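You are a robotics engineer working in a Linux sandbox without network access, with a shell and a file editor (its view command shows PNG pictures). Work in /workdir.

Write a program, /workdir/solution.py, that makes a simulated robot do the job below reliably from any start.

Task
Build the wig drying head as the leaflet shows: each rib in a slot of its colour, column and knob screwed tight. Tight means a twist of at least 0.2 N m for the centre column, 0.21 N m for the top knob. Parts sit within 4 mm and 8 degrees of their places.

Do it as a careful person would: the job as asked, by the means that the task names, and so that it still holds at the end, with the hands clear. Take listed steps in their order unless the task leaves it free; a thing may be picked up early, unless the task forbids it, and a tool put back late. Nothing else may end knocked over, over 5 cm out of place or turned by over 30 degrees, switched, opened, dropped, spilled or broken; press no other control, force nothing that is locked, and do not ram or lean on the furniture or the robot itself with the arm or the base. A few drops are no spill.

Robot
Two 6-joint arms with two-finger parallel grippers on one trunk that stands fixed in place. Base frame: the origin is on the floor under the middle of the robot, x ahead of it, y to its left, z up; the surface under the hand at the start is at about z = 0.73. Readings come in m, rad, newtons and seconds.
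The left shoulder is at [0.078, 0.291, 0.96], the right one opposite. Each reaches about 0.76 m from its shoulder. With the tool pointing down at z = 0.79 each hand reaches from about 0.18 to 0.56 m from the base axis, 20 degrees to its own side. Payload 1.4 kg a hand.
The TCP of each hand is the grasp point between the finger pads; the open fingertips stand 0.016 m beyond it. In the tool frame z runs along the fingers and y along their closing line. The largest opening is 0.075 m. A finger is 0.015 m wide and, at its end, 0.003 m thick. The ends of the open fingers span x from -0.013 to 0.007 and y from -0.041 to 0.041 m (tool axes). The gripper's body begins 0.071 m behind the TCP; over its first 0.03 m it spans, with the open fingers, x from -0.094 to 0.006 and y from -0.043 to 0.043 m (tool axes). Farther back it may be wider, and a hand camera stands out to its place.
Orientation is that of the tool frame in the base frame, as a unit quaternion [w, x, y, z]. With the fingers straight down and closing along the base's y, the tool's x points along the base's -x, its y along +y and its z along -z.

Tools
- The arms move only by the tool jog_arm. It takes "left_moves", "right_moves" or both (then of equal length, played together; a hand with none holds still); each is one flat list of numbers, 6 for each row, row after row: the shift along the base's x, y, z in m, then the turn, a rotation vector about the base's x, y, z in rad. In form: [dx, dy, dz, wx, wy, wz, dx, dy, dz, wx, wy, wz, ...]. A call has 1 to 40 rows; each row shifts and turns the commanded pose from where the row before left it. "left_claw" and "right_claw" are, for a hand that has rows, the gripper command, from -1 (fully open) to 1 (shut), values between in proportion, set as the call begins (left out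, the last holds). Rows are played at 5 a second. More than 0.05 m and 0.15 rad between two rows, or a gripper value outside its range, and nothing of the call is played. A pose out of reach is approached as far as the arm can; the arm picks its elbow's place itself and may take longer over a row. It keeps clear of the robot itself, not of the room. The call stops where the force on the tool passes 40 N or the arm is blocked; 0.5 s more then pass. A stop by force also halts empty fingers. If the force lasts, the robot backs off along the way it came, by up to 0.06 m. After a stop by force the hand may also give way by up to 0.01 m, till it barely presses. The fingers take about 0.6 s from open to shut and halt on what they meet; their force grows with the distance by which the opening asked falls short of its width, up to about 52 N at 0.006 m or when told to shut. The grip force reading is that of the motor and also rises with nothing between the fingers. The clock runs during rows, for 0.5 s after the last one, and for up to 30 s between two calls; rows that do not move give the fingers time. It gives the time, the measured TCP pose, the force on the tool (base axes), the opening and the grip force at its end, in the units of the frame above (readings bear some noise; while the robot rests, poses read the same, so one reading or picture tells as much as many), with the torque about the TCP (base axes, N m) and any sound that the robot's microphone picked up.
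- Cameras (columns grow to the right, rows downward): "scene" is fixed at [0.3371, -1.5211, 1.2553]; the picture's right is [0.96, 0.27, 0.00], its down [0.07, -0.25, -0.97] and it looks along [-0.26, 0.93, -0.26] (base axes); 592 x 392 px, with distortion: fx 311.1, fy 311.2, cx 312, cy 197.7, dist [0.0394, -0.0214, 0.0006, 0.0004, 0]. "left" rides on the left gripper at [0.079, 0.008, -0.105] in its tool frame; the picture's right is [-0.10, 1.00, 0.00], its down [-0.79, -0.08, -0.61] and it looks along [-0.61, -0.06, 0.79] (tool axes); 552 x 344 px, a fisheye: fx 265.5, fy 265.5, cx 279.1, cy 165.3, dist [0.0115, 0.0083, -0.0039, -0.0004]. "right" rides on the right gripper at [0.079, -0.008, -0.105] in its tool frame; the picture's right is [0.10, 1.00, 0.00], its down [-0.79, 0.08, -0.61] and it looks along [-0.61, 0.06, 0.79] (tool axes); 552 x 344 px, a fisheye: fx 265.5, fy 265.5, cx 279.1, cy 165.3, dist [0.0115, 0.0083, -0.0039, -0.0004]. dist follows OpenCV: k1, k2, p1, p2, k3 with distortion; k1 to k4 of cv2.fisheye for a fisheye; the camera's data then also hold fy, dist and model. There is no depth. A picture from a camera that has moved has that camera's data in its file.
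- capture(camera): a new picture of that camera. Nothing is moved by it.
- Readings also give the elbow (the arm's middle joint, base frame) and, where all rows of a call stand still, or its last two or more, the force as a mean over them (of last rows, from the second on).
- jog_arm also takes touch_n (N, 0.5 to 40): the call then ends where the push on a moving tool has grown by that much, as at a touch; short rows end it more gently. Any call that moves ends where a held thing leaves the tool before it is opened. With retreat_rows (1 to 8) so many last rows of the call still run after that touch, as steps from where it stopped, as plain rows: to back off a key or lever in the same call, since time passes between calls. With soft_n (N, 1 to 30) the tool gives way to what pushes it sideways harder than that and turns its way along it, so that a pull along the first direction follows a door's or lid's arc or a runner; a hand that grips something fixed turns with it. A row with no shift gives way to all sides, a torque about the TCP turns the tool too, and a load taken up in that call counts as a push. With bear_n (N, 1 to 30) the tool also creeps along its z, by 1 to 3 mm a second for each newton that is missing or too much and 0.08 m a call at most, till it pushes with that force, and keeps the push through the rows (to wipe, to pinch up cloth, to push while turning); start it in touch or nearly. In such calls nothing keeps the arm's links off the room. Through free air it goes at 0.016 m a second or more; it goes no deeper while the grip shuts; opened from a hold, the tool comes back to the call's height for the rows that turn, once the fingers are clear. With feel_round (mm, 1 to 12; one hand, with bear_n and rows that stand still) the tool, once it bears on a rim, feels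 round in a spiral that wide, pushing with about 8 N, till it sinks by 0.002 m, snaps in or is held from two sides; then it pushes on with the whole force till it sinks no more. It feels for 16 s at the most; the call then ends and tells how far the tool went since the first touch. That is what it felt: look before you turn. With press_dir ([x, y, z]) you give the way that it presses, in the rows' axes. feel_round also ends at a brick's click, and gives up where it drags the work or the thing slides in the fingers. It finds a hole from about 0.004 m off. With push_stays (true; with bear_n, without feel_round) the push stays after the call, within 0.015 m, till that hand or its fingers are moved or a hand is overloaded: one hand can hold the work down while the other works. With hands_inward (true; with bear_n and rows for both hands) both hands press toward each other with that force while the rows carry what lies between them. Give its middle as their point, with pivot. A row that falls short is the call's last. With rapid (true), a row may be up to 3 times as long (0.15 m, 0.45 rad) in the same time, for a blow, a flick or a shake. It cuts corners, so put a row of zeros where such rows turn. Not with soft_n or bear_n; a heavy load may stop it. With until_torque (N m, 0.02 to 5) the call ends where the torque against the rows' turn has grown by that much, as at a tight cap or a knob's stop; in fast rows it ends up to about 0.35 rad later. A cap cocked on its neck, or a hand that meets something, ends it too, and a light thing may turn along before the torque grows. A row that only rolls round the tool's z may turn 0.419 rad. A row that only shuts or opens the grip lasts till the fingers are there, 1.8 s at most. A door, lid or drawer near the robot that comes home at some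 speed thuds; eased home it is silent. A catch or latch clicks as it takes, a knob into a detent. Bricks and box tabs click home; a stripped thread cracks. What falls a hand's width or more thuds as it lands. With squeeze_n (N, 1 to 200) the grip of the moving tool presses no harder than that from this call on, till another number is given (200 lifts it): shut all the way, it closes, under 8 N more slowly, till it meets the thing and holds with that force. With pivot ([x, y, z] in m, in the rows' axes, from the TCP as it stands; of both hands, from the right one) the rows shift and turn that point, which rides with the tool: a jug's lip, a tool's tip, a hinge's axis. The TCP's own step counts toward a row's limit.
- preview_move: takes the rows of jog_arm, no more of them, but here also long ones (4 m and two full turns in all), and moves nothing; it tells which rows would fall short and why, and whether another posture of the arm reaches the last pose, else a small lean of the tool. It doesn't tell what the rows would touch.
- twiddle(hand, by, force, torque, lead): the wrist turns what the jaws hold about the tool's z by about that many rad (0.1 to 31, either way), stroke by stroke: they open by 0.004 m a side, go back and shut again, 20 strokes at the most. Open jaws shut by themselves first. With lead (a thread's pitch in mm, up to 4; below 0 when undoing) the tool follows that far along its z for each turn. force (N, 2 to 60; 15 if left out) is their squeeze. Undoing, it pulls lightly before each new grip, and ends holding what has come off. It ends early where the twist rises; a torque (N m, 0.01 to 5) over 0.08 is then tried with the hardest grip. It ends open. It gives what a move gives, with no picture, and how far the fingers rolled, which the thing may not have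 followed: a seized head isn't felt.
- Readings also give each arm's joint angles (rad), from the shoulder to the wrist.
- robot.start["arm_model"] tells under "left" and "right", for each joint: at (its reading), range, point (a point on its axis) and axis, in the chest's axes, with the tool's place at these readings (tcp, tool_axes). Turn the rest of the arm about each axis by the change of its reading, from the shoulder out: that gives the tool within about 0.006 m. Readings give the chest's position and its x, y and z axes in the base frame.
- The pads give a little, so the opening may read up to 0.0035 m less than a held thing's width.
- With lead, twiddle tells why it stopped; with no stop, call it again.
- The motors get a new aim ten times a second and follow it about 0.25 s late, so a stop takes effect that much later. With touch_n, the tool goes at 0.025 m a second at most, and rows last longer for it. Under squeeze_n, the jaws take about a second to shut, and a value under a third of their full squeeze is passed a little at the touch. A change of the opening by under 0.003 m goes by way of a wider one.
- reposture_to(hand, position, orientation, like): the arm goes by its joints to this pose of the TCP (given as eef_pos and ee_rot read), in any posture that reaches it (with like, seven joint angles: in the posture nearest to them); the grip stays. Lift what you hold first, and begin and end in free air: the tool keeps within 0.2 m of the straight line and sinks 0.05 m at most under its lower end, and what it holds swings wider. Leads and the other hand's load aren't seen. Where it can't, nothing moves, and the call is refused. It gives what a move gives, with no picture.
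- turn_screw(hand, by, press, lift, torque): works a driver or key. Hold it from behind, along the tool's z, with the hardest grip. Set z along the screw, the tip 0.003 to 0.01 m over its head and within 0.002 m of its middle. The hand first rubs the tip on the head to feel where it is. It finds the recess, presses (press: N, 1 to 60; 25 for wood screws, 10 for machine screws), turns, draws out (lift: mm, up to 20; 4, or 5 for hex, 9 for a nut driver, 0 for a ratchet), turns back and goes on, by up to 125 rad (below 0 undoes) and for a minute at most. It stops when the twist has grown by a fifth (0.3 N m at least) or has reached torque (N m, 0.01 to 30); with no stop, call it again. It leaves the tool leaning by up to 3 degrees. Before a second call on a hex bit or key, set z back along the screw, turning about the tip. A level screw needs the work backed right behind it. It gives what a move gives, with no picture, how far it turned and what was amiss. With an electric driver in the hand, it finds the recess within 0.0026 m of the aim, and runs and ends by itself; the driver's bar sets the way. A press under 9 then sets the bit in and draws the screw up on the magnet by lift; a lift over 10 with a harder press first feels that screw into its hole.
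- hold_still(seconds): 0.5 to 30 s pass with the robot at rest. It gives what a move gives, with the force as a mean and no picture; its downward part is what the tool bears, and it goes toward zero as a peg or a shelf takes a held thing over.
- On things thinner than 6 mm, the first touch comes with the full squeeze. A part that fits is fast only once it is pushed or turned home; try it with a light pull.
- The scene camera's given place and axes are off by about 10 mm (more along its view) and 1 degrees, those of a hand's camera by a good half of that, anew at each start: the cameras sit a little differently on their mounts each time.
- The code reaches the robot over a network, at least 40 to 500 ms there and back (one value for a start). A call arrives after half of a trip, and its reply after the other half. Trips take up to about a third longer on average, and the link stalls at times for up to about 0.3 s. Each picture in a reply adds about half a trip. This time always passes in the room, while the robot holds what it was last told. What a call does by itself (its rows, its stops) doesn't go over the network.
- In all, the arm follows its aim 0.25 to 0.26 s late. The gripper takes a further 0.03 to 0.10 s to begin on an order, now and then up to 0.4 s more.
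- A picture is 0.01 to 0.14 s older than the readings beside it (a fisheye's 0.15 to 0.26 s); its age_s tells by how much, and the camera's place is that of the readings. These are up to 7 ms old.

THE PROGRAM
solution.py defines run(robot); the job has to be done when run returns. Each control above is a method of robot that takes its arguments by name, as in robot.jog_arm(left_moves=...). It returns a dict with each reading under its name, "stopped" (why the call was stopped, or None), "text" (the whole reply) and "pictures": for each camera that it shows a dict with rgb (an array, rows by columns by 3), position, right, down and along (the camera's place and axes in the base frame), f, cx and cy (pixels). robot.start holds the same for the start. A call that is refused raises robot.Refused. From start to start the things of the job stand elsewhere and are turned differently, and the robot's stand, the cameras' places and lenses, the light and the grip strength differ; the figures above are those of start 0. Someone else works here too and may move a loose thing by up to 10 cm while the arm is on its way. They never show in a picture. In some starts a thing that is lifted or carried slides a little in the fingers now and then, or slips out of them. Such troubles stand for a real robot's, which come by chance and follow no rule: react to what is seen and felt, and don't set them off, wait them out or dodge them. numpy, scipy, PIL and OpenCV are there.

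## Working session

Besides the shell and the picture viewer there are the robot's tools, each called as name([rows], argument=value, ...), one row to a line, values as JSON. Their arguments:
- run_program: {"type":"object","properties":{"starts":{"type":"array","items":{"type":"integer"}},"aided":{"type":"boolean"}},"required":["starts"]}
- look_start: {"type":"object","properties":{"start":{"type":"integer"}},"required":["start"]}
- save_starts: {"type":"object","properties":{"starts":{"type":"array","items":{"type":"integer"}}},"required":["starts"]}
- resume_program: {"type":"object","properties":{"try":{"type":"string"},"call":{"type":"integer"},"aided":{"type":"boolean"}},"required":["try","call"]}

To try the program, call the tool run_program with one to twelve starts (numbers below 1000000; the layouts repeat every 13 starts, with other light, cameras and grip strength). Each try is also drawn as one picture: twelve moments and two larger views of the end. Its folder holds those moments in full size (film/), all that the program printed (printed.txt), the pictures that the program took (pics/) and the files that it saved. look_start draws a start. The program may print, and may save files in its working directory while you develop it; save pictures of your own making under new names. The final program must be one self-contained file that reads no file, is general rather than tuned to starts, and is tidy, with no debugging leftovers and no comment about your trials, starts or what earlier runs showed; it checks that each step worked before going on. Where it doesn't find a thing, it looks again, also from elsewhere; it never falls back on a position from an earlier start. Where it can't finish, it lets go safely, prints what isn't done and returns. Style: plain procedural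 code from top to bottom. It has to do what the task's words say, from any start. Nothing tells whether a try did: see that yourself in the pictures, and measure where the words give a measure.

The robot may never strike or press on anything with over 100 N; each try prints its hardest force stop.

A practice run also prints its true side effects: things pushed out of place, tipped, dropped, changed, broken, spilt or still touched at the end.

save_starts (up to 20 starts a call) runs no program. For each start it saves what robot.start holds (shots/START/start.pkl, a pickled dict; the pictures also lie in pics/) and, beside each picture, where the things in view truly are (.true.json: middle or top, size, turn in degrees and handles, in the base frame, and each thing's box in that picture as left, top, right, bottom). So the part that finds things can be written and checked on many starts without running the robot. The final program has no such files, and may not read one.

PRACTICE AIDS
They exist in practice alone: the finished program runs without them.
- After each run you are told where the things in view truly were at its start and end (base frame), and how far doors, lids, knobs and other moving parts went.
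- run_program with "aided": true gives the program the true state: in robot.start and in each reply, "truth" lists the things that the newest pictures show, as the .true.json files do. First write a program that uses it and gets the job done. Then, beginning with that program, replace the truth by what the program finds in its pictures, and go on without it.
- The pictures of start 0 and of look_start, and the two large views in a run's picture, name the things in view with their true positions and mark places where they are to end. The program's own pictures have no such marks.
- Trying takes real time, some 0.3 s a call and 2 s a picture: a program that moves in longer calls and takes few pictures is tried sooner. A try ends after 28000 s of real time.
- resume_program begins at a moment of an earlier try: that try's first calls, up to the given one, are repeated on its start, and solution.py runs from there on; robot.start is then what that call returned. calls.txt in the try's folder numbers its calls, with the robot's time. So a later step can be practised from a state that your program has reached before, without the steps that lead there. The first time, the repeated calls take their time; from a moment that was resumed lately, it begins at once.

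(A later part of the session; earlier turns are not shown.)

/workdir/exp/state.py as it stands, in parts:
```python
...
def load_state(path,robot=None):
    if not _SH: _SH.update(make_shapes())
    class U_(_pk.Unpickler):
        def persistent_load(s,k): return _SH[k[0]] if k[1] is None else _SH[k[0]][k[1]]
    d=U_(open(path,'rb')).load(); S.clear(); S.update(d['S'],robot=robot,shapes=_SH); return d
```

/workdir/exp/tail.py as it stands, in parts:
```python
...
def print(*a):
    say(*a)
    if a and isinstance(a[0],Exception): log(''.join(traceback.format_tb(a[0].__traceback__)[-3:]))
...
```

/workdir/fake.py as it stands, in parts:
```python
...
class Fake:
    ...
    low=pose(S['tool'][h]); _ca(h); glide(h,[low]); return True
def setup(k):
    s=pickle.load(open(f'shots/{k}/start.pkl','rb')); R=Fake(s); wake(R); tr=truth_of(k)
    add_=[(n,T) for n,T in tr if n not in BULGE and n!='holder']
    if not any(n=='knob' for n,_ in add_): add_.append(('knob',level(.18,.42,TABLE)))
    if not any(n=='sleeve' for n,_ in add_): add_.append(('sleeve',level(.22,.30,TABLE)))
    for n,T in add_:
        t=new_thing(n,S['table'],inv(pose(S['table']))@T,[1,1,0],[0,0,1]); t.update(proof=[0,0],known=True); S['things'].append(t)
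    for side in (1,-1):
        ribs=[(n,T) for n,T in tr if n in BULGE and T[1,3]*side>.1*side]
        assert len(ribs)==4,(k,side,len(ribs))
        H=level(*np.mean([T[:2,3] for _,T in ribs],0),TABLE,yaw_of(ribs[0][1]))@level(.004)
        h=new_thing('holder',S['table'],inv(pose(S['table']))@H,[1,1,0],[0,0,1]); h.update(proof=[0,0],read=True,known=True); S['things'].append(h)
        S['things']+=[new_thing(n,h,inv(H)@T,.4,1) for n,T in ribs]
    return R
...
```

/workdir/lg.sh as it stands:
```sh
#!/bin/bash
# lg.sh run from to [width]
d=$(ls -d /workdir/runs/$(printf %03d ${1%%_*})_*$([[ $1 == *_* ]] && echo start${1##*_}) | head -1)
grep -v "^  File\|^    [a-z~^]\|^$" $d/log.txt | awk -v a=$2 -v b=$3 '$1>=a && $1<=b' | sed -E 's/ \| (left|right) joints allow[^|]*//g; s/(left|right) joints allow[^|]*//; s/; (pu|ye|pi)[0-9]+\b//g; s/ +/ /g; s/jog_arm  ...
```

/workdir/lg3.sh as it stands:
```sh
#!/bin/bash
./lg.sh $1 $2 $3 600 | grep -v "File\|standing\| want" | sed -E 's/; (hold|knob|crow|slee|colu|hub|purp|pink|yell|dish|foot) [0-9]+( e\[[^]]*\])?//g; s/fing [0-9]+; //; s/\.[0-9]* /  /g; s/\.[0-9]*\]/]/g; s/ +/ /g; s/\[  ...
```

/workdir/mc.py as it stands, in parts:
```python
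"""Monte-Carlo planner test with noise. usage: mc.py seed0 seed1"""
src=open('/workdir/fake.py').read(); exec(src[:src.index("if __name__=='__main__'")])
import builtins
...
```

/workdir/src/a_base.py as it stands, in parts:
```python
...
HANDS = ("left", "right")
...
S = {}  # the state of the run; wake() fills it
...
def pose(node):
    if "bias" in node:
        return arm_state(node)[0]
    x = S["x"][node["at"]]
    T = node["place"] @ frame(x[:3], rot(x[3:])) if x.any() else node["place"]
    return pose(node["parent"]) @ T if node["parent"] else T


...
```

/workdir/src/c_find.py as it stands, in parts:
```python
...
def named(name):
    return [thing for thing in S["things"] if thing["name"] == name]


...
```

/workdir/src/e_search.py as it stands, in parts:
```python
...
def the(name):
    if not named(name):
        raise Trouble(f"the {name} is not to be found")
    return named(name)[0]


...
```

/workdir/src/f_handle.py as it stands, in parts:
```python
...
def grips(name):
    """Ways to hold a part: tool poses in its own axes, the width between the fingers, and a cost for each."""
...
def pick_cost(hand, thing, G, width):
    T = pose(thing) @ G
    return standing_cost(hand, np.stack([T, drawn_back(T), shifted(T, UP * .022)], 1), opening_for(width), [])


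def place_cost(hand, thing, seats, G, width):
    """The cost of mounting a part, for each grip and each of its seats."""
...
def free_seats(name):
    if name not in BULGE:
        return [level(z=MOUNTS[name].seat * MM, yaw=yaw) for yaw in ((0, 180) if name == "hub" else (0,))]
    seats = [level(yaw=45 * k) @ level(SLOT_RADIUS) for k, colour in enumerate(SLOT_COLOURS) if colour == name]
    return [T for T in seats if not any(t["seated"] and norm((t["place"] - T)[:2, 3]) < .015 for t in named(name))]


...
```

run_program(starts=[2009,2012,160,161,162,164,165,167], aided=true)

```text
start 2009: the program ran to its end; ended at 1147 s after 728 calls; force stops 0; side effects: none; picture: runs/043_start2009/film.png
truly, at the start (base frame, m): iron foot middle [0.47, 0.065, 0.786], turned -55.0 degrees; drip dish middle [0.254, 0.158, 0.739], turned -55.0 degrees; neck sleeve middle [0.235, 0.344, 0.75], turned -20.0 degrees; slotted hub middle [0.48, -0.16, 0.743], turned -55.0 degrees; narrow rib middle [0.412, 0.28, 0.8], turned 64.0 degrees; medium rib middle [0.333, 0.324, 0.8], turned 64.0 degrees; wide rib middle [0.376, 0.309, 0.8], turned 64.0 degrees; medium rib middle [0.454, 0.264, 0.8], turned 64.0 degrees; narrow rib middle [0.669, -0.119, 0.8], turned 34.0 degrees; medium rib middle [0.648, -0.079, 0.8], turned 34.0 degrees; wide rib middle [0.728, -0.188, 0.8], turned 34.0 degrees; medium rib middle [0.699, -0.153, 0.8], turned 34.0 degrees; crown ring middle [0.637, -0.344, 0.736], turned -63.0 degrees; centre column middle [0.549, -0.32, 0.791], turned -67.0 degrees; top knob middle [0.297, 0.431, 0.739], turned -86.0 degrees; rib holder middle [0.395, 0.297, 0.739], turned -26.0 degrees
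truly, at the end (base frame, m): iron foot middle [0.322, 0.035, 0.786], turned -69.0 degrees; drip dish middle [0.322, 0.036, 0.755], turned -6.0 degrees; slotted hub middle [0.322, 0.035, 0.817], turned -71.0 degrees; narrow rib middle [0.337, -0.008, 0.868], turned -71.0 degrees; medium rib middle [0.368, 0.013, 0.868], turned -26.0 degrees; wide rib middle [0.376, 0.053, 0.868], turned 19.0 degrees; medium rib middle [0.3, -0.01, 0.868], turned -117.0 degrees; narrow rib middle [0.308, 0.079, 0.868], turned 108.0 degrees; medium rib middle [0.345, 0.081, 0.868], turned 63.0 degrees; wide rib middle [0.27, 0.018, 0.868], turned -162.0 degrees; medium rib middle [0.277, 0.058, 0.868], turned 154.0 degrees; crown ring middle [0.322, 0.036, 0.935], turned -24.0 degrees; centre column middle [0.322, 0.035, 0.891], turned 2.0 degrees; top knob middle [0.322, 0.035, 0.95], turned 114.0 degrees; rib holder middle [0.395, 0.297, 0.739], turned -26.0 degrees
36 FORCED cramp dish
136 FORCED cramp hub
253 the column is tight: 0.32 N m
280 the pink has to change hands once more
331 the purple has to change hands once more
580 seen out of place: purple
710 the knob is tight: 0.31 N m
728 ALL DONE clock 1147

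start 2012: the program ran to its end; ended at 953 s after 702 calls; force stops 0; side effects: none; picture: runs/043_start2012/film.png
truly, at the start (base frame, m): iron foot middle [0.453, 0.036, 0.786], turned -83.0 degrees; drip dish middle [0.252, 0.173, 0.739], turned -58.0 degrees; neck sleeve middle [0.25, 0.314, 0.75], turned -83.0 degrees; slotted hub middle [0.481, -0.171, 0.743], turned -55.0 degrees; narrow rib middle [0.401, 0.302, 0.8], turned 30.0 degrees; medium rib middle [0.36, 0.383, 0.8], turned 30.0 degrees; wide rib middle [0.387, 0.346, 0.8], turned 30.0 degrees; medium rib middle [0.428, 0.266, 0.8], turned 30.0 degrees; narrow rib middle [0.664, -0.126, 0.8], turned 2.0 degrees; medium rib middle [0.668, -0.081, 0.8], turned 2.0 degrees; wide rib middle [0.676, -0.216, 0.8], turned 2.0 degrees; medium rib middle [0.67, -0.171, 0.8], turned 2.0 degrees; crown ring middle [0.67, -0.338, 0.736], turned -34.0 degrees; centre column middle [0.511, -0.334, 0.791], turned -36.0 degrees; top knob middle [0.248, 0.416, 0.739], turned -53.0 degrees; rib holder middle [0.397, 0.326, 0.739], turned -60.0 degrees
truly, at the end (base frame, m): iron foot middle [0.327, 0.029, 0.786], turned -70.0 degrees; drip dish middle [0.326, 0.031, 0.755], turned -69.0 degrees; neck sleeve middle [0.327, 0.03, 0.784], turned 12.0 degrees; slotted hub middle [0.327, 0.029, 0.817], turned 110.0 degrees; narrow rib middle [0.343, -0.014, 0.868], turned -69.0 degrees; medium rib middle [0.305, -0.017, 0.868], turned -115.0 degrees; wide rib middle [0.274, 0.01, 0.868], turned -160.0 degrees; medium rib middle [0.373, 0.008, 0.868], turned -25.0 degrees; narrow rib middle [0.311, 0.072, 0.868], turned 110.0 degrees; medium rib middle [0.281, 0.05, 0.868], turned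 155.0 degrees; wide rib middle [0.379, 0.048, 0.868], turned 20.0 degrees; medium rib middle [0.349, 0.075, 0.868], turned 65.0 degrees; crown ring middle [0.67, -0.338, 0.736], turned -34.0 degrees; centre column middle [0.327, 0.029, 0.891], turned -26.0 degrees; top knob middle [0.248, 0.416, 0.739], turned -53.0 degrees; rib holder middle [0.397, 0.326, 0.739], turned -60.0 degrees
37 FORCED cramp dish
108 FORCED cramp sleeve
148 FORCED cramp hub
193 FORCED cramp column
273 the column is tight: 0.32 N m
300 the purple has to change hands once more
464 the purple has to change hands once more
521 the yellow has to change hands once more
579 the pink has to change hands once more
631 the purple has to change hands once more
690 seen out of place: purple
702 no way to take the crown to its place
702 no way to take the crown to its place
702 no way to take the crown to its place
702 no way to take the crown to its place
702 no way to take the crown to its place
702 no way to take the crown to its place
702 no way to take the crown to its place
702 no way to take the crown to its place
702 no way to take the crown to its place
702 no way to take the crown to its place
702 Traceback (most recent call last):
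  File "solution.py", line 2387, in run
    raise RuntimeError('gave up at '+STEPS[k])
RuntimeError: gave up at crown

start 160: the program ran to its end; ended at 1124 s after 718 calls; force stops 0; side effects: none; picture: runs/043_start160/film.png
truly, at the start (base frame, m): iron foot middle [0.47, 0.065, 0.786], turned -55.0 degrees; drip dish middle [0.254, 0.158, 0.739], turned -55.0 degrees; neck sleeve middle [0.254, 0.333, 0.75], turned -79.0 degrees; slotted hub middle [0.494, -0.153, 0.743], turned -80.0 degrees; narrow rib middle [0.368, 0.333, 0.8], turned 14.0 degrees; medium rib middle [0.351, 0.422, 0.8], turned 14.0 degrees; wide rib middle [0.367, 0.379, 0.8], turned 14.0 degrees; medium rib middle [0.384, 0.291, 0.8], turned 14.0 degrees; narrow rib middle [0.701, -0.089, 0.8], turned 17.0 degrees; medium rib middle [0.692, -0.045, 0.8], turned 17.0 degrees; wide rib middle [0.737, -0.172, 0.8], turned 17.0 degrees; medium rib middle [0.719, -0.131, 0.8], turned 17.0 degrees; crown ring middle [0.636, -0.301, 0.736], turned -73.0 degrees; centre column middle [0.506, -0.274, 0.791], turned -20.0 degrees; top knob middle [0.223, 0.397, 0.739], turned -20.0 degrees; rib holder middle [0.37, 0.357, 0.739], turned -76.0 degrees
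truly, at the end (base frame, m): iron foot middle [0.325, 0.04, 0.786], turned -68.0 degrees; drip dish middle [0.324, 0.042, 0.755], turned 67.0 degrees; slotted hub middle [0.325, 0.04, 0.817], turned -70.0 degrees; narrow rib middle [0.341, -0.003, 0.868], turned -69.0 degrees; medium rib middle [0.371, 0.019, 0.868], turned -24.0 degrees; wide rib middle [0.377, 0.06, 0.868], turned 20.0 degrees; medium rib middle [0.304, -0.006, 0.868], turned -115.0 degrees; narrow rib middle [0.309, 0.083, 0.868], turned 110.0 degrees; medium rib middle [0.279, 0.062, 0.868], turned 155.0 degrees; wide rib middle [0.273, 0.021, 0.868], turned -160.0 degrees; medium rib middle [0.346, 0.087, 0.868], turned 65.0 degrees; crown ring middle [0.325, 0.04, 0.935], turned -16.0 degrees; centre column middle [0.325, 0.04, 0.891], turned 50.0 degrees; top knob middle [0.325, 0.04, 0.95], turned 40.0 degrees; rib holder middle [0.37, 0.357, 0.739], turned -76.0 degrees
42 FORCED cramp dish
100 FORCED cramp sleeve
173 FORCED cramp column
249 the column is tight: 0.32 N m
484 the yellow has to change hands once more
564 FORCED cramp crown
608 FORCED cramp knob
700 the knob is tight: 0.33 N m
718 ALL DONE clock 1124

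start 161: the program ran to its end; ended at 1258 s after 785 calls; force stops 0; side effects: none; picture: runs/043_start161/film.png
truly, at the start (base frame, m): iron foot middle [0.474, 0.033, 0.786], turned -73.0 degrees; drip dish middle [0.254, 0.158, 0.739], turned -55.0 degrees; neck sleeve middle [0.247, 0.286, 0.75], turned -45.0 degrees; slotted hub middle [0.481, -0.171, 0.743], turned -55.0 degrees; narrow rib middle [0.373, 0.326, 0.8], turned 9.0 degrees; medium rib middle [0.364, 0.416, 0.8], turned 9.0 degrees; wide rib middle [0.376, 0.372, 0.8], turned 9.0 degrees; medium rib middle [0.385, 0.282, 0.8], turned 9.0 degrees; narrow rib middle [0.687, -0.088, 0.8], turned 16.0 degrees; medium rib middle [0.679, -0.044, 0.8], turned 16.0 degrees; wide rib middle [0.721, -0.172, 0.8], turned 16.0 degrees; medium rib middle [0.704, -0.13, 0.8], turned 16.0 degrees; crown ring middle [0.648, -0.334, 0.736], turned -70.0 degrees; centre column middle [0.506, -0.3, 0.791], turned -46.0 degrees; top knob middle [0.223, 0.408, 0.739], turned -30.0 degrees; rib holder middle [0.377, 0.349, 0.739], turned -81.0 degrees
truly, at the end (base frame, m): iron foot middle [0.324, 0.047, 0.786], turned -69.0 degrees; drip dish middle [0.323, 0.048, 0.755], turned -94.0 degrees; slotted hub middle [0.324, 0.047, 0.817], turned -72.0 degrees; narrow rib middle [0.338, 0.004, 0.868], turned -72.0 degrees; medium rib middle [0.347, 0.093, 0.868], turned 62.0 degrees; wide rib middle [0.377, 0.064, 0.868], turned 17.0 degrees; medium rib middle [0.369, 0.024, 0.868], turned -27.0 degrees; narrow rib middle [0.31, 0.091, 0.868], turned 107.0 degrees; medium rib middle [0.279, 0.071, 0.868], turned 153.0 degrees; wide rib middle [0.271, 0.031, 0.868], turned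 -163.0 degrees; medium rib middle [0.301, 0.003, 0.868], turned -118.0 degrees; crown ring middle [0.324, 0.048, 0.935], turned -8.0 degrees; centre column middle [0.324, 0.047, 0.891], turned 20.0 degrees; top knob middle [0.324, 0.047, 0.95], turned 56.0 degrees; rib holder middle [0.377, 0.349, 0.739], turned -81.0 degrees
33 FORCED cramp dish
137 the hub is not where it was
152 FORCED cramp hub
203 FORCED cramp column
297 the column is tight: 0.32 N m
326 the purple has to change hands once more
459 the purple has to change hands once more
627 seen out of place: pink
649 FORCED cramp crown
767 the knob is tight: 0.33 N m
785 ALL DONE clock 1257

start 162: the program ran to its end; ended at 1138 s after 760 calls; force stops 0; side effects: dh rib on the floor; picture: runs/043_start162/film.png
truly, at the start (base frame, m): iron foot middle [0.457, 0.05, 0.786], turned -90.0 degrees; drip dish middle [0.254, 0.158, 0.739], turned -55.0 degrees; neck sleeve middle [0.232, 0.325, 0.75], turned -22.0 degrees; slotted hub middle [0.474, -0.139, 0.743], turned -91.0 degrees; narrow rib middle [0.418, 0.256, 0.8], turned 68.0 degrees; medium rib middle [0.337, 0.294, 0.8], turned 68.0 degrees; wide rib middle [0.38, 0.282, 0.8], turned 68.0 degrees; medium rib middle [0.462, 0.244, 0.8], turned 68.0 degrees; narrow rib middle [0.702, -0.096, 0.8], turned 14.0 degrees; medium rib middle [0.696, -0.051, 0.8], turned 14.0 degrees; wide rib middle [0.734, -0.181, 0.8], turned 14.0 degrees; medium rib middle [0.718, -0.138, 0.8], turned 14.0 degrees; crown ring middle [0.682, -0.328, 0.736], turned -21.0 degrees; centre column middle [0.544, -0.334, 0.791], turned -69.0 degrees; top knob middle [0.264, 0.423, 0.739], turned -55.0 degrees; rib holder middle [0.4, 0.272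, 0.739], turned -22.0 degrees
truly, at the end (base frame, m): iron foot middle [0.307, 0.023, 0.786], turned -73.0 degrees; drip dish middle [0.307, 0.024, 0.755], turned -103.0 degrees; slotted hub middle [0.308, 0.023, 0.817], turned -73.0 degrees; narrow rib middle [0.295, 0.067, 0.868], turned 106.0 degrees; medium rib middle [0.352, -0.001, 0.868], turned -28.0 degrees; wide rib middle [0.254, 0.007, 0.868], turned -164.0 degrees; medium rib middle [0.283, -0.022, 0.868], turned -118.0 degrees; narrow rib middle [0.321, -0.021, 0.868], turned -73.0 degrees; medium rib middle [0.332, 0.068, 0.868], turned 62.0 degrees; wide rib middle [0.26, -0.432, 0.002], turned -43.0 degrees; medium rib middle [0.263, 0.047, 0.868], turned 151.0 degrees; crown ring middle [0.72, -0.3, 0.736], turned -68.0 degrees; centre column middle [0.307, 0.023, 0.891], turned 7.0 degrees; top knob middle [0.264, 0.423, 0.739], turned -55.0 degrees; rib holder middle [0.714, -0.116, 0.739], turned -75.0 degrees; rib holder middle [0.4, 0.272, 0.739], turned -22.0 degrees
37 FORCED cramp dish
156 FORCED cramp hub
168 the hub is not where it was
281 the column is tight: 0.31 N m
340 the pink is not where it was
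391 the pink is not seen in the fingers
401 the pink has slipped from the fingers
407 DROPPED pink [{'name': 'wide rib', 'centre': [0.26, -0.432, 0.002], 'size': [0.076, 0.005, 0.129], 'yaw': -43.0, 'tilt': 90, 'foot_top_z': [0.0, 0.005]}]
431 the yellow has to change hands once more
548 the yellow has to change hands once more
599 the pink has to change hands once more
660 the purple has to change hands once more
721 FORCED cramp crown
733 the crown is not where it was
750 the fingers did not close on the crown
754 the crown is not where it was
760 no way to take the crown to its place
760 no way to take the crown to its place
760 no way to take the crown to its place
760 no way to take the crown to its place
760 no way to take the crown to its place
760 no way to take the crown to its place
760 Traceback (most recent call last):
  File "solution.py", line 2387, in run
    raise RuntimeError('gave up at '+STEPS[k])
RuntimeError: gave up at crown

start 164: the program ran to its end; ended at 1182 s after 728 calls; force stops 0; side effects: none; picture: runs/043_start164/film.png
truly, at the start (base frame, m): iron foot middle [0.47, 0.065, 0.786], turned -55.0 degrees; drip dish middle [0.254, 0.158, 0.739], turned -55.0 degrees; neck sleeve middle [0.181, 0.249, 0.75], turned -37.0 degrees; slotted hub middle [0.488, -0.155, 0.743], turned -57.0 degrees; narrow rib middle [0.336, 0.334, 0.8], turned 7.0 degrees; medium rib middle [0.331, 0.424, 0.8], turned 7.0 degrees; wide rib middle [0.341, 0.38, 0.8], turned 7.0 degrees; medium rib middle [0.346, 0.29, 0.8], turned 7.0 degrees; narrow rib middle [0.685, -0.114, 0.8], turned 45.0 degrees; medium rib middle [0.656, -0.079, 0.8], turned 45.0 degrees; wide rib middle [0.756, -0.17, 0.8], turned 45.0 degrees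; medium rib middle [0.72, -0.142, 0.8], turned 45.0 degrees; crown ring middle [0.655, -0.298, 0.736], turned -88.0 degrees; centre column middle [0.523, -0.34, 0.791], turned -51.0 degrees; top knob middle [0.23, 0.466, 0.739], turned -70.0 degrees; rib holder middle [0.341, 0.358, 0.739], turned -83.0 degrees
truly, at the end (base frame, m): iron foot middle [0.326, 0.045, 0.786], turned -68.0 degrees; drip dish middle [0.325, 0.046, 0.755], turned 84.0 degrees; slotted hub middle [0.326, 0.045, 0.817], turned 111.0 degrees; narrow rib middle [0.343, 0.003, 0.868], turned -69.0 degrees; medium rib middle [0.372, 0.025, 0.868], turned -23.0 degrees; wide rib middle [0.378, 0.066, 0.868], turned 21.0 degrees; medium rib middle [0.305, -0.001, 0.868], turned -114.0 degrees; narrow rib middle [0.31, 0.088, 0.868], turned 111.0 degrees; medium rib middle [0.346, 0.092, 0.868], turned 66.0 degrees; wide rib middle [0.274, 0.025, 0.868], turned -160.0 degrees; medium rib middle [0.28, 0.066, 0.868], turned 156.0 degrees; crown ring middle [0.326, 0.046, 0.935], turned -60.0 degrees; centre column middle [0.326, 0.045, 0.891], turned -12.0 degrees; top knob middle [0.326, 0.045, 0.95], turned 135.0 degrees; rib holder middle [0.341, 0.358, 0.739], turned -84.0 degrees
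39 FORCED cramp dish
136 FORCED cramp hub
183 FORCED cramp column
258 the column is tight: 0.31 N m
444 the purple has to change hands once more
448 out of the left arm's reach
615 FORCED cramp knob
710 the knob is tight: 0.32 N m
728 ALL DONE clock 1182

start 165: the program ran to its end; ended at 1437 s after 790 calls; force stops 0; side effects: none; picture: runs/043_start165/film.png
truly, at the start (base frame, m): iron foot middle [0.47, 0.065, 0.786], turned -55.0 degrees; drip dish middle [0.254, 0.158, 0.739], turned -55.0 degrees; neck sleeve middle [0.252, 0.342, 0.75], turned -27.0 degrees; slotted hub middle [0.481, -0.171, 0.743], turned -55.0 degrees; narrow rib middle [0.35, 0.315, 0.8], turned 3.0 degrees; medium rib middle [0.351, 0.406, 0.8], turned 3.0 degrees; wide rib middle [0.358, 0.361, 0.8], turned 3.0 degrees; medium rib middle [0.357, 0.271, 0.8], turned 3.0 degrees; narrow rib middle [0.664, -0.11, 0.8], turned 58.0 degrees; medium rib middle [0.629, -0.082, 0.8], turned 58.0 degrees; wide rib middle [0.746, -0.149, 0.8], turned 58.0 degrees; medium rib middle [0.705, -0.129, 0.8], turned 58.0 degrees; crown ring middle [0.726, -0.301, 0.736], turned -61.0 degrees; centre column middle [0.523, -0.32, 0.791], turned -47.0 degrees; top knob middle [0.193, 0.327, 0.739], turned -45.0 degrees; rib holder middle [0.357, 0.338, 0.739], turned -87.0 degrees
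truly, at the end (base frame, m): iron foot middle [0.319, 0.041, 0.786], turned -68.0 degrees; drip dish middle [0.32, 0.041, 0.755], turned -28.0 degrees; slotted hub middle [0.319, 0.041, 0.817], turned -69.0 degrees; narrow rib middle [0.303, 0.083, 0.868], turned 111.0 degrees; medium rib middle [0.366, 0.02, 0.868], turned -23.0 degrees; wide rib middle [0.371, 0.061, 0.868], turned 21.0 degrees; medium rib middle [0.299, -0.006, 0.868], turned -114.0 degrees; narrow rib middle [0.336, -0.002, 0.868], turned -69.0 degrees; medium rib middle [0.339, 0.087, 0.868], turned 66.0 degrees; wide rib middle [0.267, 0.021, 0.868], turned -159.0 degrees; medium rib middle [0.272, 0.061, 0.868], turned 157.0 degrees; crown ring middle [0.32, 0.042, 0.935], turned -33.0 degrees; centre column middle [0.319, 0.041, 0.891], turned -21.0 degrees; top knob middle [0.319, 0.041, 0.95], turned 4.0 degrees; rib holder middle [0.357, 0.338, 0.739], turned -87.0 degrees
37 FORCED cramp dish
98 FORCED cramp sleeve
174 FORCED cramp column
244 the column is tight: 0.31 N m
312 the purple has to change hands once more
371 the yellow has to change hands once more
471 the purple has to change hands once more
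512 no place to change hands
552 the purple has to change hands once more
609 the yellow has to change hands once more
690 FORCED cramp knob
788 the knob is tight: 0.32 N m
790 
    if time.time()-D['w0']>CFG.get('REAL',1e9): raise RuntimeError('dev time is up')
                                                ^^^^^^^^^^^^^^^^^^^^^^^^^^^^^^^^^^^^
RuntimeError: dev time is up

start 167: the program ran to its end; ended at 1284 s after 730 calls; force stops 0; side effects: none; picture: runs/043_start167/film.png
truly, at the start (base frame, m): iron foot middle [0.474, 0.071, 0.786], turned -71.0 degrees; drip dish middle [0.254, 0.158, 0.739], turned -55.0 degrees; neck sleeve middle [0.28, 0.295, 0.75], turned -69.0 degrees; slotted hub middle [0.477, -0.155, 0.743], turned -66.0 degrees; narrow rib middle [0.393, 0.334, 0.8], turned 9.0 degrees; medium rib middle [0.383, 0.424, 0.8], turned 9.0 degrees; wide rib middle [0.396, 0.38, 0.8], turned 9.0 degrees; medium rib middle [0.405, 0.29, 0.8], turned 9.0 degrees; narrow rib middle [0.662, -0.151, 0.8], turned 57.0 degrees; medium rib middle [0.627, -0.122, 0.8], turned 57.0 degrees; wide rib middle [0.743, -0.191, 0.8], turned 57.0 degrees; medium rib middle [0.703, -0.171, 0.8], turned 57.0 degrees; crown ring middle [0.601, -0.309, 0.736], turned -63.0 degrees; centre column middle [0.52, -0.34, 0.791], turned -22.0 degrees; top knob middle [0.259, 0.396, 0.739], turned -69.0 degrees; rib holder middle [0.397, 0.358, 0.739], turned -81.0 degrees
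truly, at the end (base frame, m): iron foot middle [0.318, 0.038, 0.786], turned -69.0 degrees; drip dish middle [0.319, 0.038, 0.755], turned -94.0 degrees; slotted hub middle [0.318, 0.038, 0.817], turned -71.0 degrees; narrow rib middle [0.333, -0.005, 0.868], turned -71.0 degrees; medium rib middle [0.364, 0.016, 0.868], turned -25.0 degrees; wide rib middle [0.371, 0.057, 0.868], turned 20.0 degrees; medium rib middle [0.296, -0.007, 0.868], turned -116.0 degrees; narrow rib middle [0.303, 0.081, 0.868], turned 109.0 degrees; medium rib middle [0.34, 0.084, 0.868], turned 64.0 degrees; wide rib middle [0.266, 0.02, 0.868], turned -161.0 degrees; medium rib middle [0.272, 0.06, 0.868], turned 155.0 degrees; crown ring middle [0.318, 0.04, 0.935], turned -8.0 degrees; centre column middle [0.318, 0.038, 0.891], turned 31.0 degrees; top knob middle [0.318, 0.038, 0.95], turned 149.0 degrees; rib holder middle [0.397, 0.358, 0.739], turned -81.0 degrees
34 FORCED cramp dish
226 the column is tight: 0.34 N m
291 the purple has to change hands once more
429 the purple has to change hands once more
484 the purple has to change hands once more
592 FORCED cramp crown
712 the knob is tight: 0.34 N m
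730 ALL DONE clock 1284
```

```bash
cd /workdir; pkill -f mc.py; grep -c " ok " v/mc0.txt; grep -v '\[\]$' v/mc0.txt | cut -c1-200; cat > m10.py <<'E'
src=open('/workdir/fake.py').read(); exec(src[:src.index('def setup')])
for f in ('runs/043_start2012/ck_702.pkl','runs/043_start162/ck_760.pkl'):
    R=Fake(None); load_state(f,R); t=the('crown'); G,w,l=grips('crown'); seats=free_seats('crown')
    print(f,pose(t)[:3,3]*1e3,pose(the('column'))[:3,3]*1e3,[ (t['name'],pose(t)[:3,3]*1e3) for t in named('holder')])
    for h in HANDS:
        pc=pick_cost(h,t,G,w).reshape(-1,24); pl=place_cost(h,t,seats,G,w).reshape(-1,24)
        print(h,S['arm'][h]['bias'],'\n pick',pc.min(1),'\n place',pl.min(1))
E
python3 m10.py; ./lg3.sh 43_162 336 402 170
```

```text
117
207 ok column [0.531, -0.369] cpu 54 ['the dish cannot be mounted as it is held', 'no way to take the dish to its place', 'the yellow cannot be mounted as it is he', 'the yellow has to change hands on
209 ok hub [0.478, -0.206] cpu 37 ['the yellow cannot be mounted as it is he', 'the yellow has to change hands once more']
215 ok hub [0.424, -0.126] cpu 40 ['no place to change hands']
216 ok foot [0.443, 0.083] cpu 40 ['no room to start the knob']
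219 ok foot [0.519, -0.004] cpu 38 ['the yellow cannot be mounted as it is he', 'the yellow has to change hands once more', 'the purple cannot be mounted as it is he', 'the purple has to change hands 
220 ok hub [0.453, -0.171] cpu 39 ['the yellow cannot be mounted as it is he', 'the yellow has to change hands once more']
221 ok sleeve [0.189, 0.394] cpu 39 ['the yellow cannot be mounted as it is he', 'the yellow has to change hands once more']
224 ok hub [0.48, -0.203] cpu 42 ['the yellow cannot be mounted as it is he', 'the yellow has to change hands once more']
227 ok sleeve [0.191, 0.372] cpu 43 ['the dish cannot be mounted as it is held', 'no way to take the dish to its place', 'the purple cannot be mounted as it is he', 'the purple has to change hands onc
231 ok sleeve [0.205, 0.412] cpu 47 ['no clear way for the left hand']
239 ok hub [0.482, -0.129] cpu 37 ['the yellow cannot be mounted as it is he', 'the yellow has to change hands once more']
244 ok hub [0.426, -0.142] cpu 35 ['the pink cannot be mounted as it is held', 'the pink has to change hands once more']
249 ok knob [0.222, 0.426] cpu 41 ['the yellow cannot be mounted as it is he', 'the yellow has to change hands once more']
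252 ok hub [0.535, -0.179] cpu 39 ['the yellow cannot be mounted as it is he', 'the yellow has to change hands once more', 'the yellow cannot be mounted as it is he', 'the yellow has to change hands o
255 ok knob [0.211, 0.388] cpu 38 ['the purple cannot be mounted as it is he', 'no place to change hands', 'the purple has to change hands once more']
258 ok dish [0.29, 0.182] cpu 36 ['the yellow cannot be mounted as it is he', 'the yellow has to change hands once more']
262 ok knob [0.192, 0.457] cpu 43 ['the yellow cannot be mounted as it is he', 'the yellow has to change hands once more']
268 ok hub [0.405, -0.153] cpu 38 ['no place to change hands']
275 ok foot [0.565, 0.032] cpu 34 ['the purple cannot be mounted as it is he', 'the purple has to change hands once more']
277 ok column [0.509, -0.333] cpu 44 ['no room to start the knob']
278 ok knob [0.291, 0.419] cpu 39 ['the dish cannot be mounted as it is held', 'no way to take the dish to its place']
284 ok foot [0.547, 0.043] cpu 39 ['the yellow cannot be mounted as it is he', 'the yellow has to change hands once more']
291 ok dish [0.314, 0.151] cpu 35 ['the yellow cannot be mounted as it is he', 'the yellow has to change hands once more']
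309 ok knob [0.309, 0.511] cpu 33 ['the yellow cannot be mounted as it is he', 'the yellow has to change hands once more']
311 ok knob [0.293, 0.46] cpu 37 ['the purple cannot be mounted as it is he', 'the purple has to change hands once more', 'the purple cannot be mounted as it is he', 'the purple has to change hands on
324 ok knob [0.292, 0.469] cpu 30 ['no room to start the knob']
328 ok knob [0.343, 0.467] cpu 36 ['no place to change hands', 'the purple has to change hands once more']
runs/043_start2012/ck_702.pkl [ 666.21 -336.51  728.89] [323.47  29.11 829.4 ] [('holder', array([391.42, 325.3 , 728.89])), ('holder', array([ 667.56, -146.88,  728.89]))]
left [ 0.01 -0.    0.01  0.    0.03  0.01] 
 pick [inf inf inf inf inf inf inf inf inf inf inf inf inf inf inf inf] 
 place [0.73 0.73 0.74 0.76 0.81 0.93 0.72 0.64 0.6  0.58 0.58 0.57 0.56 0.62 0.78  inf]
right [ 0.02  0.    0.    0.    0.05 -0.02] 
 pick [inf inf inf inf inf inf inf inf inf inf inf inf inf inf inf inf] 
 place [0.77 0.75 0.77 0.87 1.11  inf 0.86 0.67 0.61 0.59 0.57 0.57 0.57 0.6  0.73 1.19]
runs/043_start162/ck_760.pkl [ 755.18 -258.89  729.12] [321.46  37.53 829.41] [('holder', array([399.38, 291.01, 729.12])), ('holder', array([739.61, -76.49, 729.12]))]
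left [-0.08  0.    0.01  0.   -0.05 -0.  ] 
 pick [inf inf inf inf inf inf inf inf inf inf inf inf inf inf inf inf] 
 place [0.74 0.73 0.74 0.76 0.8  0.91 0.72 0.6  0.54 0.52 0.52 0.51 0.52 0.59 0.73  inf]
right [ 0.06 -0.01  0.01 -0.15  0.02 -0.03] 
 pick [inf inf inf inf inf inf inf inf inf inf inf inf inf inf inf inf] 
 place [0.96 1.01 1.08 1.32  inf  inf  inf 0.73 0.62 0.59 0.57 0.56 0.55 0.56 0.65 0.95]
 336 489 r 13 [386 -129 1034] F [1 -0 -2] op 3 
 338 491 l 10 [427 -81 1023] F [-4 3 -0] op 21 
 339 491 look l fing 78
 340 493 l 2 [431 -60 1032 ] F [-1 -0 -3] op 21 
 340 493 the pink is not where it was
 340 493 > take_stock
 340 493 > install pink
 340 493 > hand_over right pink
 340 493 > rest left
 342 497 l 11 [297 310 1039] F [2 -0 1] op 21 
 344 499 r 4 [443 -127 1002] F [-1 -0 0] op 3 
 346 503 l 19 [497 -68 985] F [-3 2 0] op 21 
 347 503 look l fing 74
 348 505 l 3 [491 -98 989 ] F [-4 2 -0] op 21 
 349 505 look l fing 79
 350 506 l 2 [485 -119 986] F [-3 3 0 ] op 21 
 351 507 l 1 [486 -120 986] F [-7 7 0] op 4 
 352 508 l 1 [486 -119 987 ] F [2 -1 0] op 4 
 353 509 r 1 [444 -128 1002] F [-0 0 0] op 19 
 354 511 r 3 [419 -142 1025] F [2 3 1] op 19 
 354 511 > mount left pink
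 356 523 l 40 [226 2 966] F [0 -1 0] op 4 
 357 524 l 4 [224 1 908] F [-1 -0 4] op 4 
 357 524 > watch right pink
 359 529 r 12 [333 -76 900] F [-5 1 0] op 75 
 360 529 look r fing 98
 361 529 look l fing 67
 361 529 > thread_in left pink
 362 532 l 3 [220 -6 900] F [-0 5 1] op 4 
 363 532 l 1 [221 -5 900] F [-4 -2 7] op 4 
 364 533 l 1 [221 -5 899] F [-3 0 7] op 4 
 365 533 look r fing 98
 366 533 look l fing 73
 367 543 l 37 [212 -0 890] F [-9 0 11] op 4 
 367 543 > push_home left pink
 367 543 > lift_out left pink
 368 544 l 1 [211 0 891] F [-4 -3 6] op 4 
 369 544 l 1 [211 1 892] F [-2 4 0] op 4 
 370 546 l 4 [209 4 888] F [-6 0 5] op 4 
 371 547 l 1 [210 2 888] F [-7 9 5 ] op 4 
 372 548 l 1 [211 1 888] F [-5 6 1] op 4 
 373 548 look r fing 94
 374 548 look l fing 65
 375 558 l 40 [216 -3 885] F [-6 7 6] op 5 
 375 558 > push_home left pink
 376 559 l 2 [216 -3 884] F [-8 1 12] op 5 
 377 565 l 28 [215 -6 876 ] F [-6 5 8] op 5 
 378 565 look r fing 97
 379 572 l 27 [217 -5 875] F [-6 6 6] op 5 
 380 572 look r fing 99
 381 581 l 40 [217 -1 871] F [-4 6 6] op 4 
 382 581 look r fing 100
 383 590 l 40 [219 1 870] F [-3 5 4] op 5 
 384 590 look r fing 98
 384 590 > lift_out left pink
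 385 592 l 1 [220 2 871] F [-3 2 3] op 4 
 386 593 l 3 [223 0 889] F [-2 3 -0] op 4 
 387 594 l 2 [222 -7 885] F [1 12 0] op 4 
 388 595 l 1 [221 -9 887] F [-0 5 0] op 4 
 389 596 l 1 [219 -10 888] F [0 9 -0] op 4 
 390 596 look r fing 98
 391 596 look l fing 74
 391 596 the pink is not seen in the fingers
 391 596 > take_stock
 391 596 > install pink
 391 596 > hand_over left pink
 391 596 > rest right
 393 602 r 14 [263 -327 1041] F [0 0 -1] op 75 
 395 604 l 32 [281 -101 920] F [-0 -3 -0] op 0 stopped in row 4 (left hand): the held thing left the tool; the commanded pose is now the measured one | stopped in row 4 (
 397 606 l 2 [297 -98 946] F [-0 1 -1] op 0 | heard: thud, thud
 397 606 > rest right
 399 607 r 2 [260 -326 1034] F [0 0 1] op 75 
 401 612 l 25 [493 -61 1095] F [3 -2 1] op 0 
 401 612 the pink has slipped from the fingers
 401 612 > take_stock
 401 612 > write_off pink
 401 612 > lose pink
 401 612 > look_at left
```

```bash
cd /workdir && grep -n "TABLE" src/*.py | cut -c1-170; ./lg.sh 43_162 318 352 330 | grep -v "File\|\^\|^ *raise\|^   " | grep "look\|>\|not"; python3 - <<'E'
import cv2,numpy as np
ims=[cv2.resize(cv2.imread(f'/workdir/runs/043_start162/o_{n}.jpg'),None,fx=.75,fy=.75,interpolation=cv2.INTER_AREA) for n in (339,347,349,360,361,365)]
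cv2.imwrite('/workdir/v/a.png',np.vstack([np.hstack(ims[i:i+2]) for i in (0,2,4)]))
E
```

```text
src/a_base.py:22:TABLE = 0.73
src/a_base.py:367:    S["table"] = new_node(None, level(z=TABLE), [0, 0, 1], 0)
src/b_vision.py:18:        spots = np.array([(x, y, TABLE) for x in np.arange(.3, .62, .01) for y in np.arange(-.15, .3, .01)])
src/c_find.py:7:CHART = np.array([(x, y, TABLE) for x in np.arange(.1, .7, .02) for y in np.arange(-.5, .6, .02)])
src/c_find.py:39:    ground = likeness(view, "table") + likeness(view, "teal") * (height > TABLE + .01)
src/c_find.py:67:    return any(distance(t["shape"][0], put(inv(pose(t)), middle * [1, 1, 0] + UP * (TABLE + .002))) < .012
src/c_find.py:90:    places = spot(view, top["name"], TABLE + pose(top)[2, 3] - pose(thing)[2, 3], *thing["area"])
src/d_motion.py:54:    low = np.flatnonzero(flat[:, 2] < TABLE + .31)
src/d_motion.py:96:    return np.c_[(centres[:, 2:, 2] - radii[2:]).min(1) - TABLE, gaps_to_things(centres, radii, things),
src/d_motion.py:334:def viewpoints(hand, focus, nearest, farthest, rival=(), lowest=TABLE):
src/e_search.py:46:            points = np.c_[centre + S["dice"].uniform(-.11, .11, (80, 2)), np.full(80, TABLE + .02)]
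src/e_search.py:99:        view = look_at(hand if S["held"][hand] is None else OTHER[hand], points, .19, .25, TABLE + .1, avoid)
src/f_handle.py:449:        views.append(look_at(eye, points, .22, .32, TABLE + .12, [view["eye"][:3, 3] for view in views]))
src/f_handle.py:673:        centres = np.linspace(pose(foot)[:3, 3], np.r_[spot, TABLE], 12)[2:, None] + rim
src/f_handle.py:687:    goal = level(*spot, TABLE, yaw_of(here) + (bearing - yaw_of(here)) % 45 - 22.5)
src/g_run.py:40:    T[:, 2, 3] += TABLE + .002 - put(T, np.vstack([load, gripper_skin(round(opening / MM), False)]))[..., 2].min(1)
 318 468 > push_home left purple
 320 470 look r fing 90; hold 87 e[-0 18 1]; knob 97 e[-10 9 0]; colu 91 e[15 14 1]; purp 91 e[13 15 1]; hub 87 e[15 14 0]
 323 473 > check_seat right purple
 324 473 look r fing 95; hold 82 e[-0 18 1]; knob 98 e[-10 9 0]; colu 92 e[15 14 1]; purp 97 e[12 16 1]; hub 89 e[15 14 0]
 324 473 > install pink
 324 473 > pick right pink
 327 478 look r fing 82; hold 98 e[22 37 0]
 329 479 look r fing 82; hold 99 e[22 37 0]
 334 485 > hand_over right pink
 339 491 look l fing 78; hold 100 e[-0 18 1]; colu 85 e[15 14 1]; hold 83 e[22 37 1]; pink 33 e[30 40 2]; dish 79 e[15 14 1]; hub 91 e[15 14 0]; crow 21 e[33 36 1]
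 340 493 the pink is not where it was
 340 493 > take_stock
 340 493 > install pink
 340 493 > hand_over right pink
 340 493 > rest left
 347 503 look l fing 74; colu 95 e[14 14 1]; pink 86 e[24 40 5]; purp 85 e[12 16 1]; hub 91 e[14 14 0]
 349 505 look l fing 79; colu 69 e[14 15 1]; pink 70 e[21 38 7]; hub 99 e[14 14 0]
```

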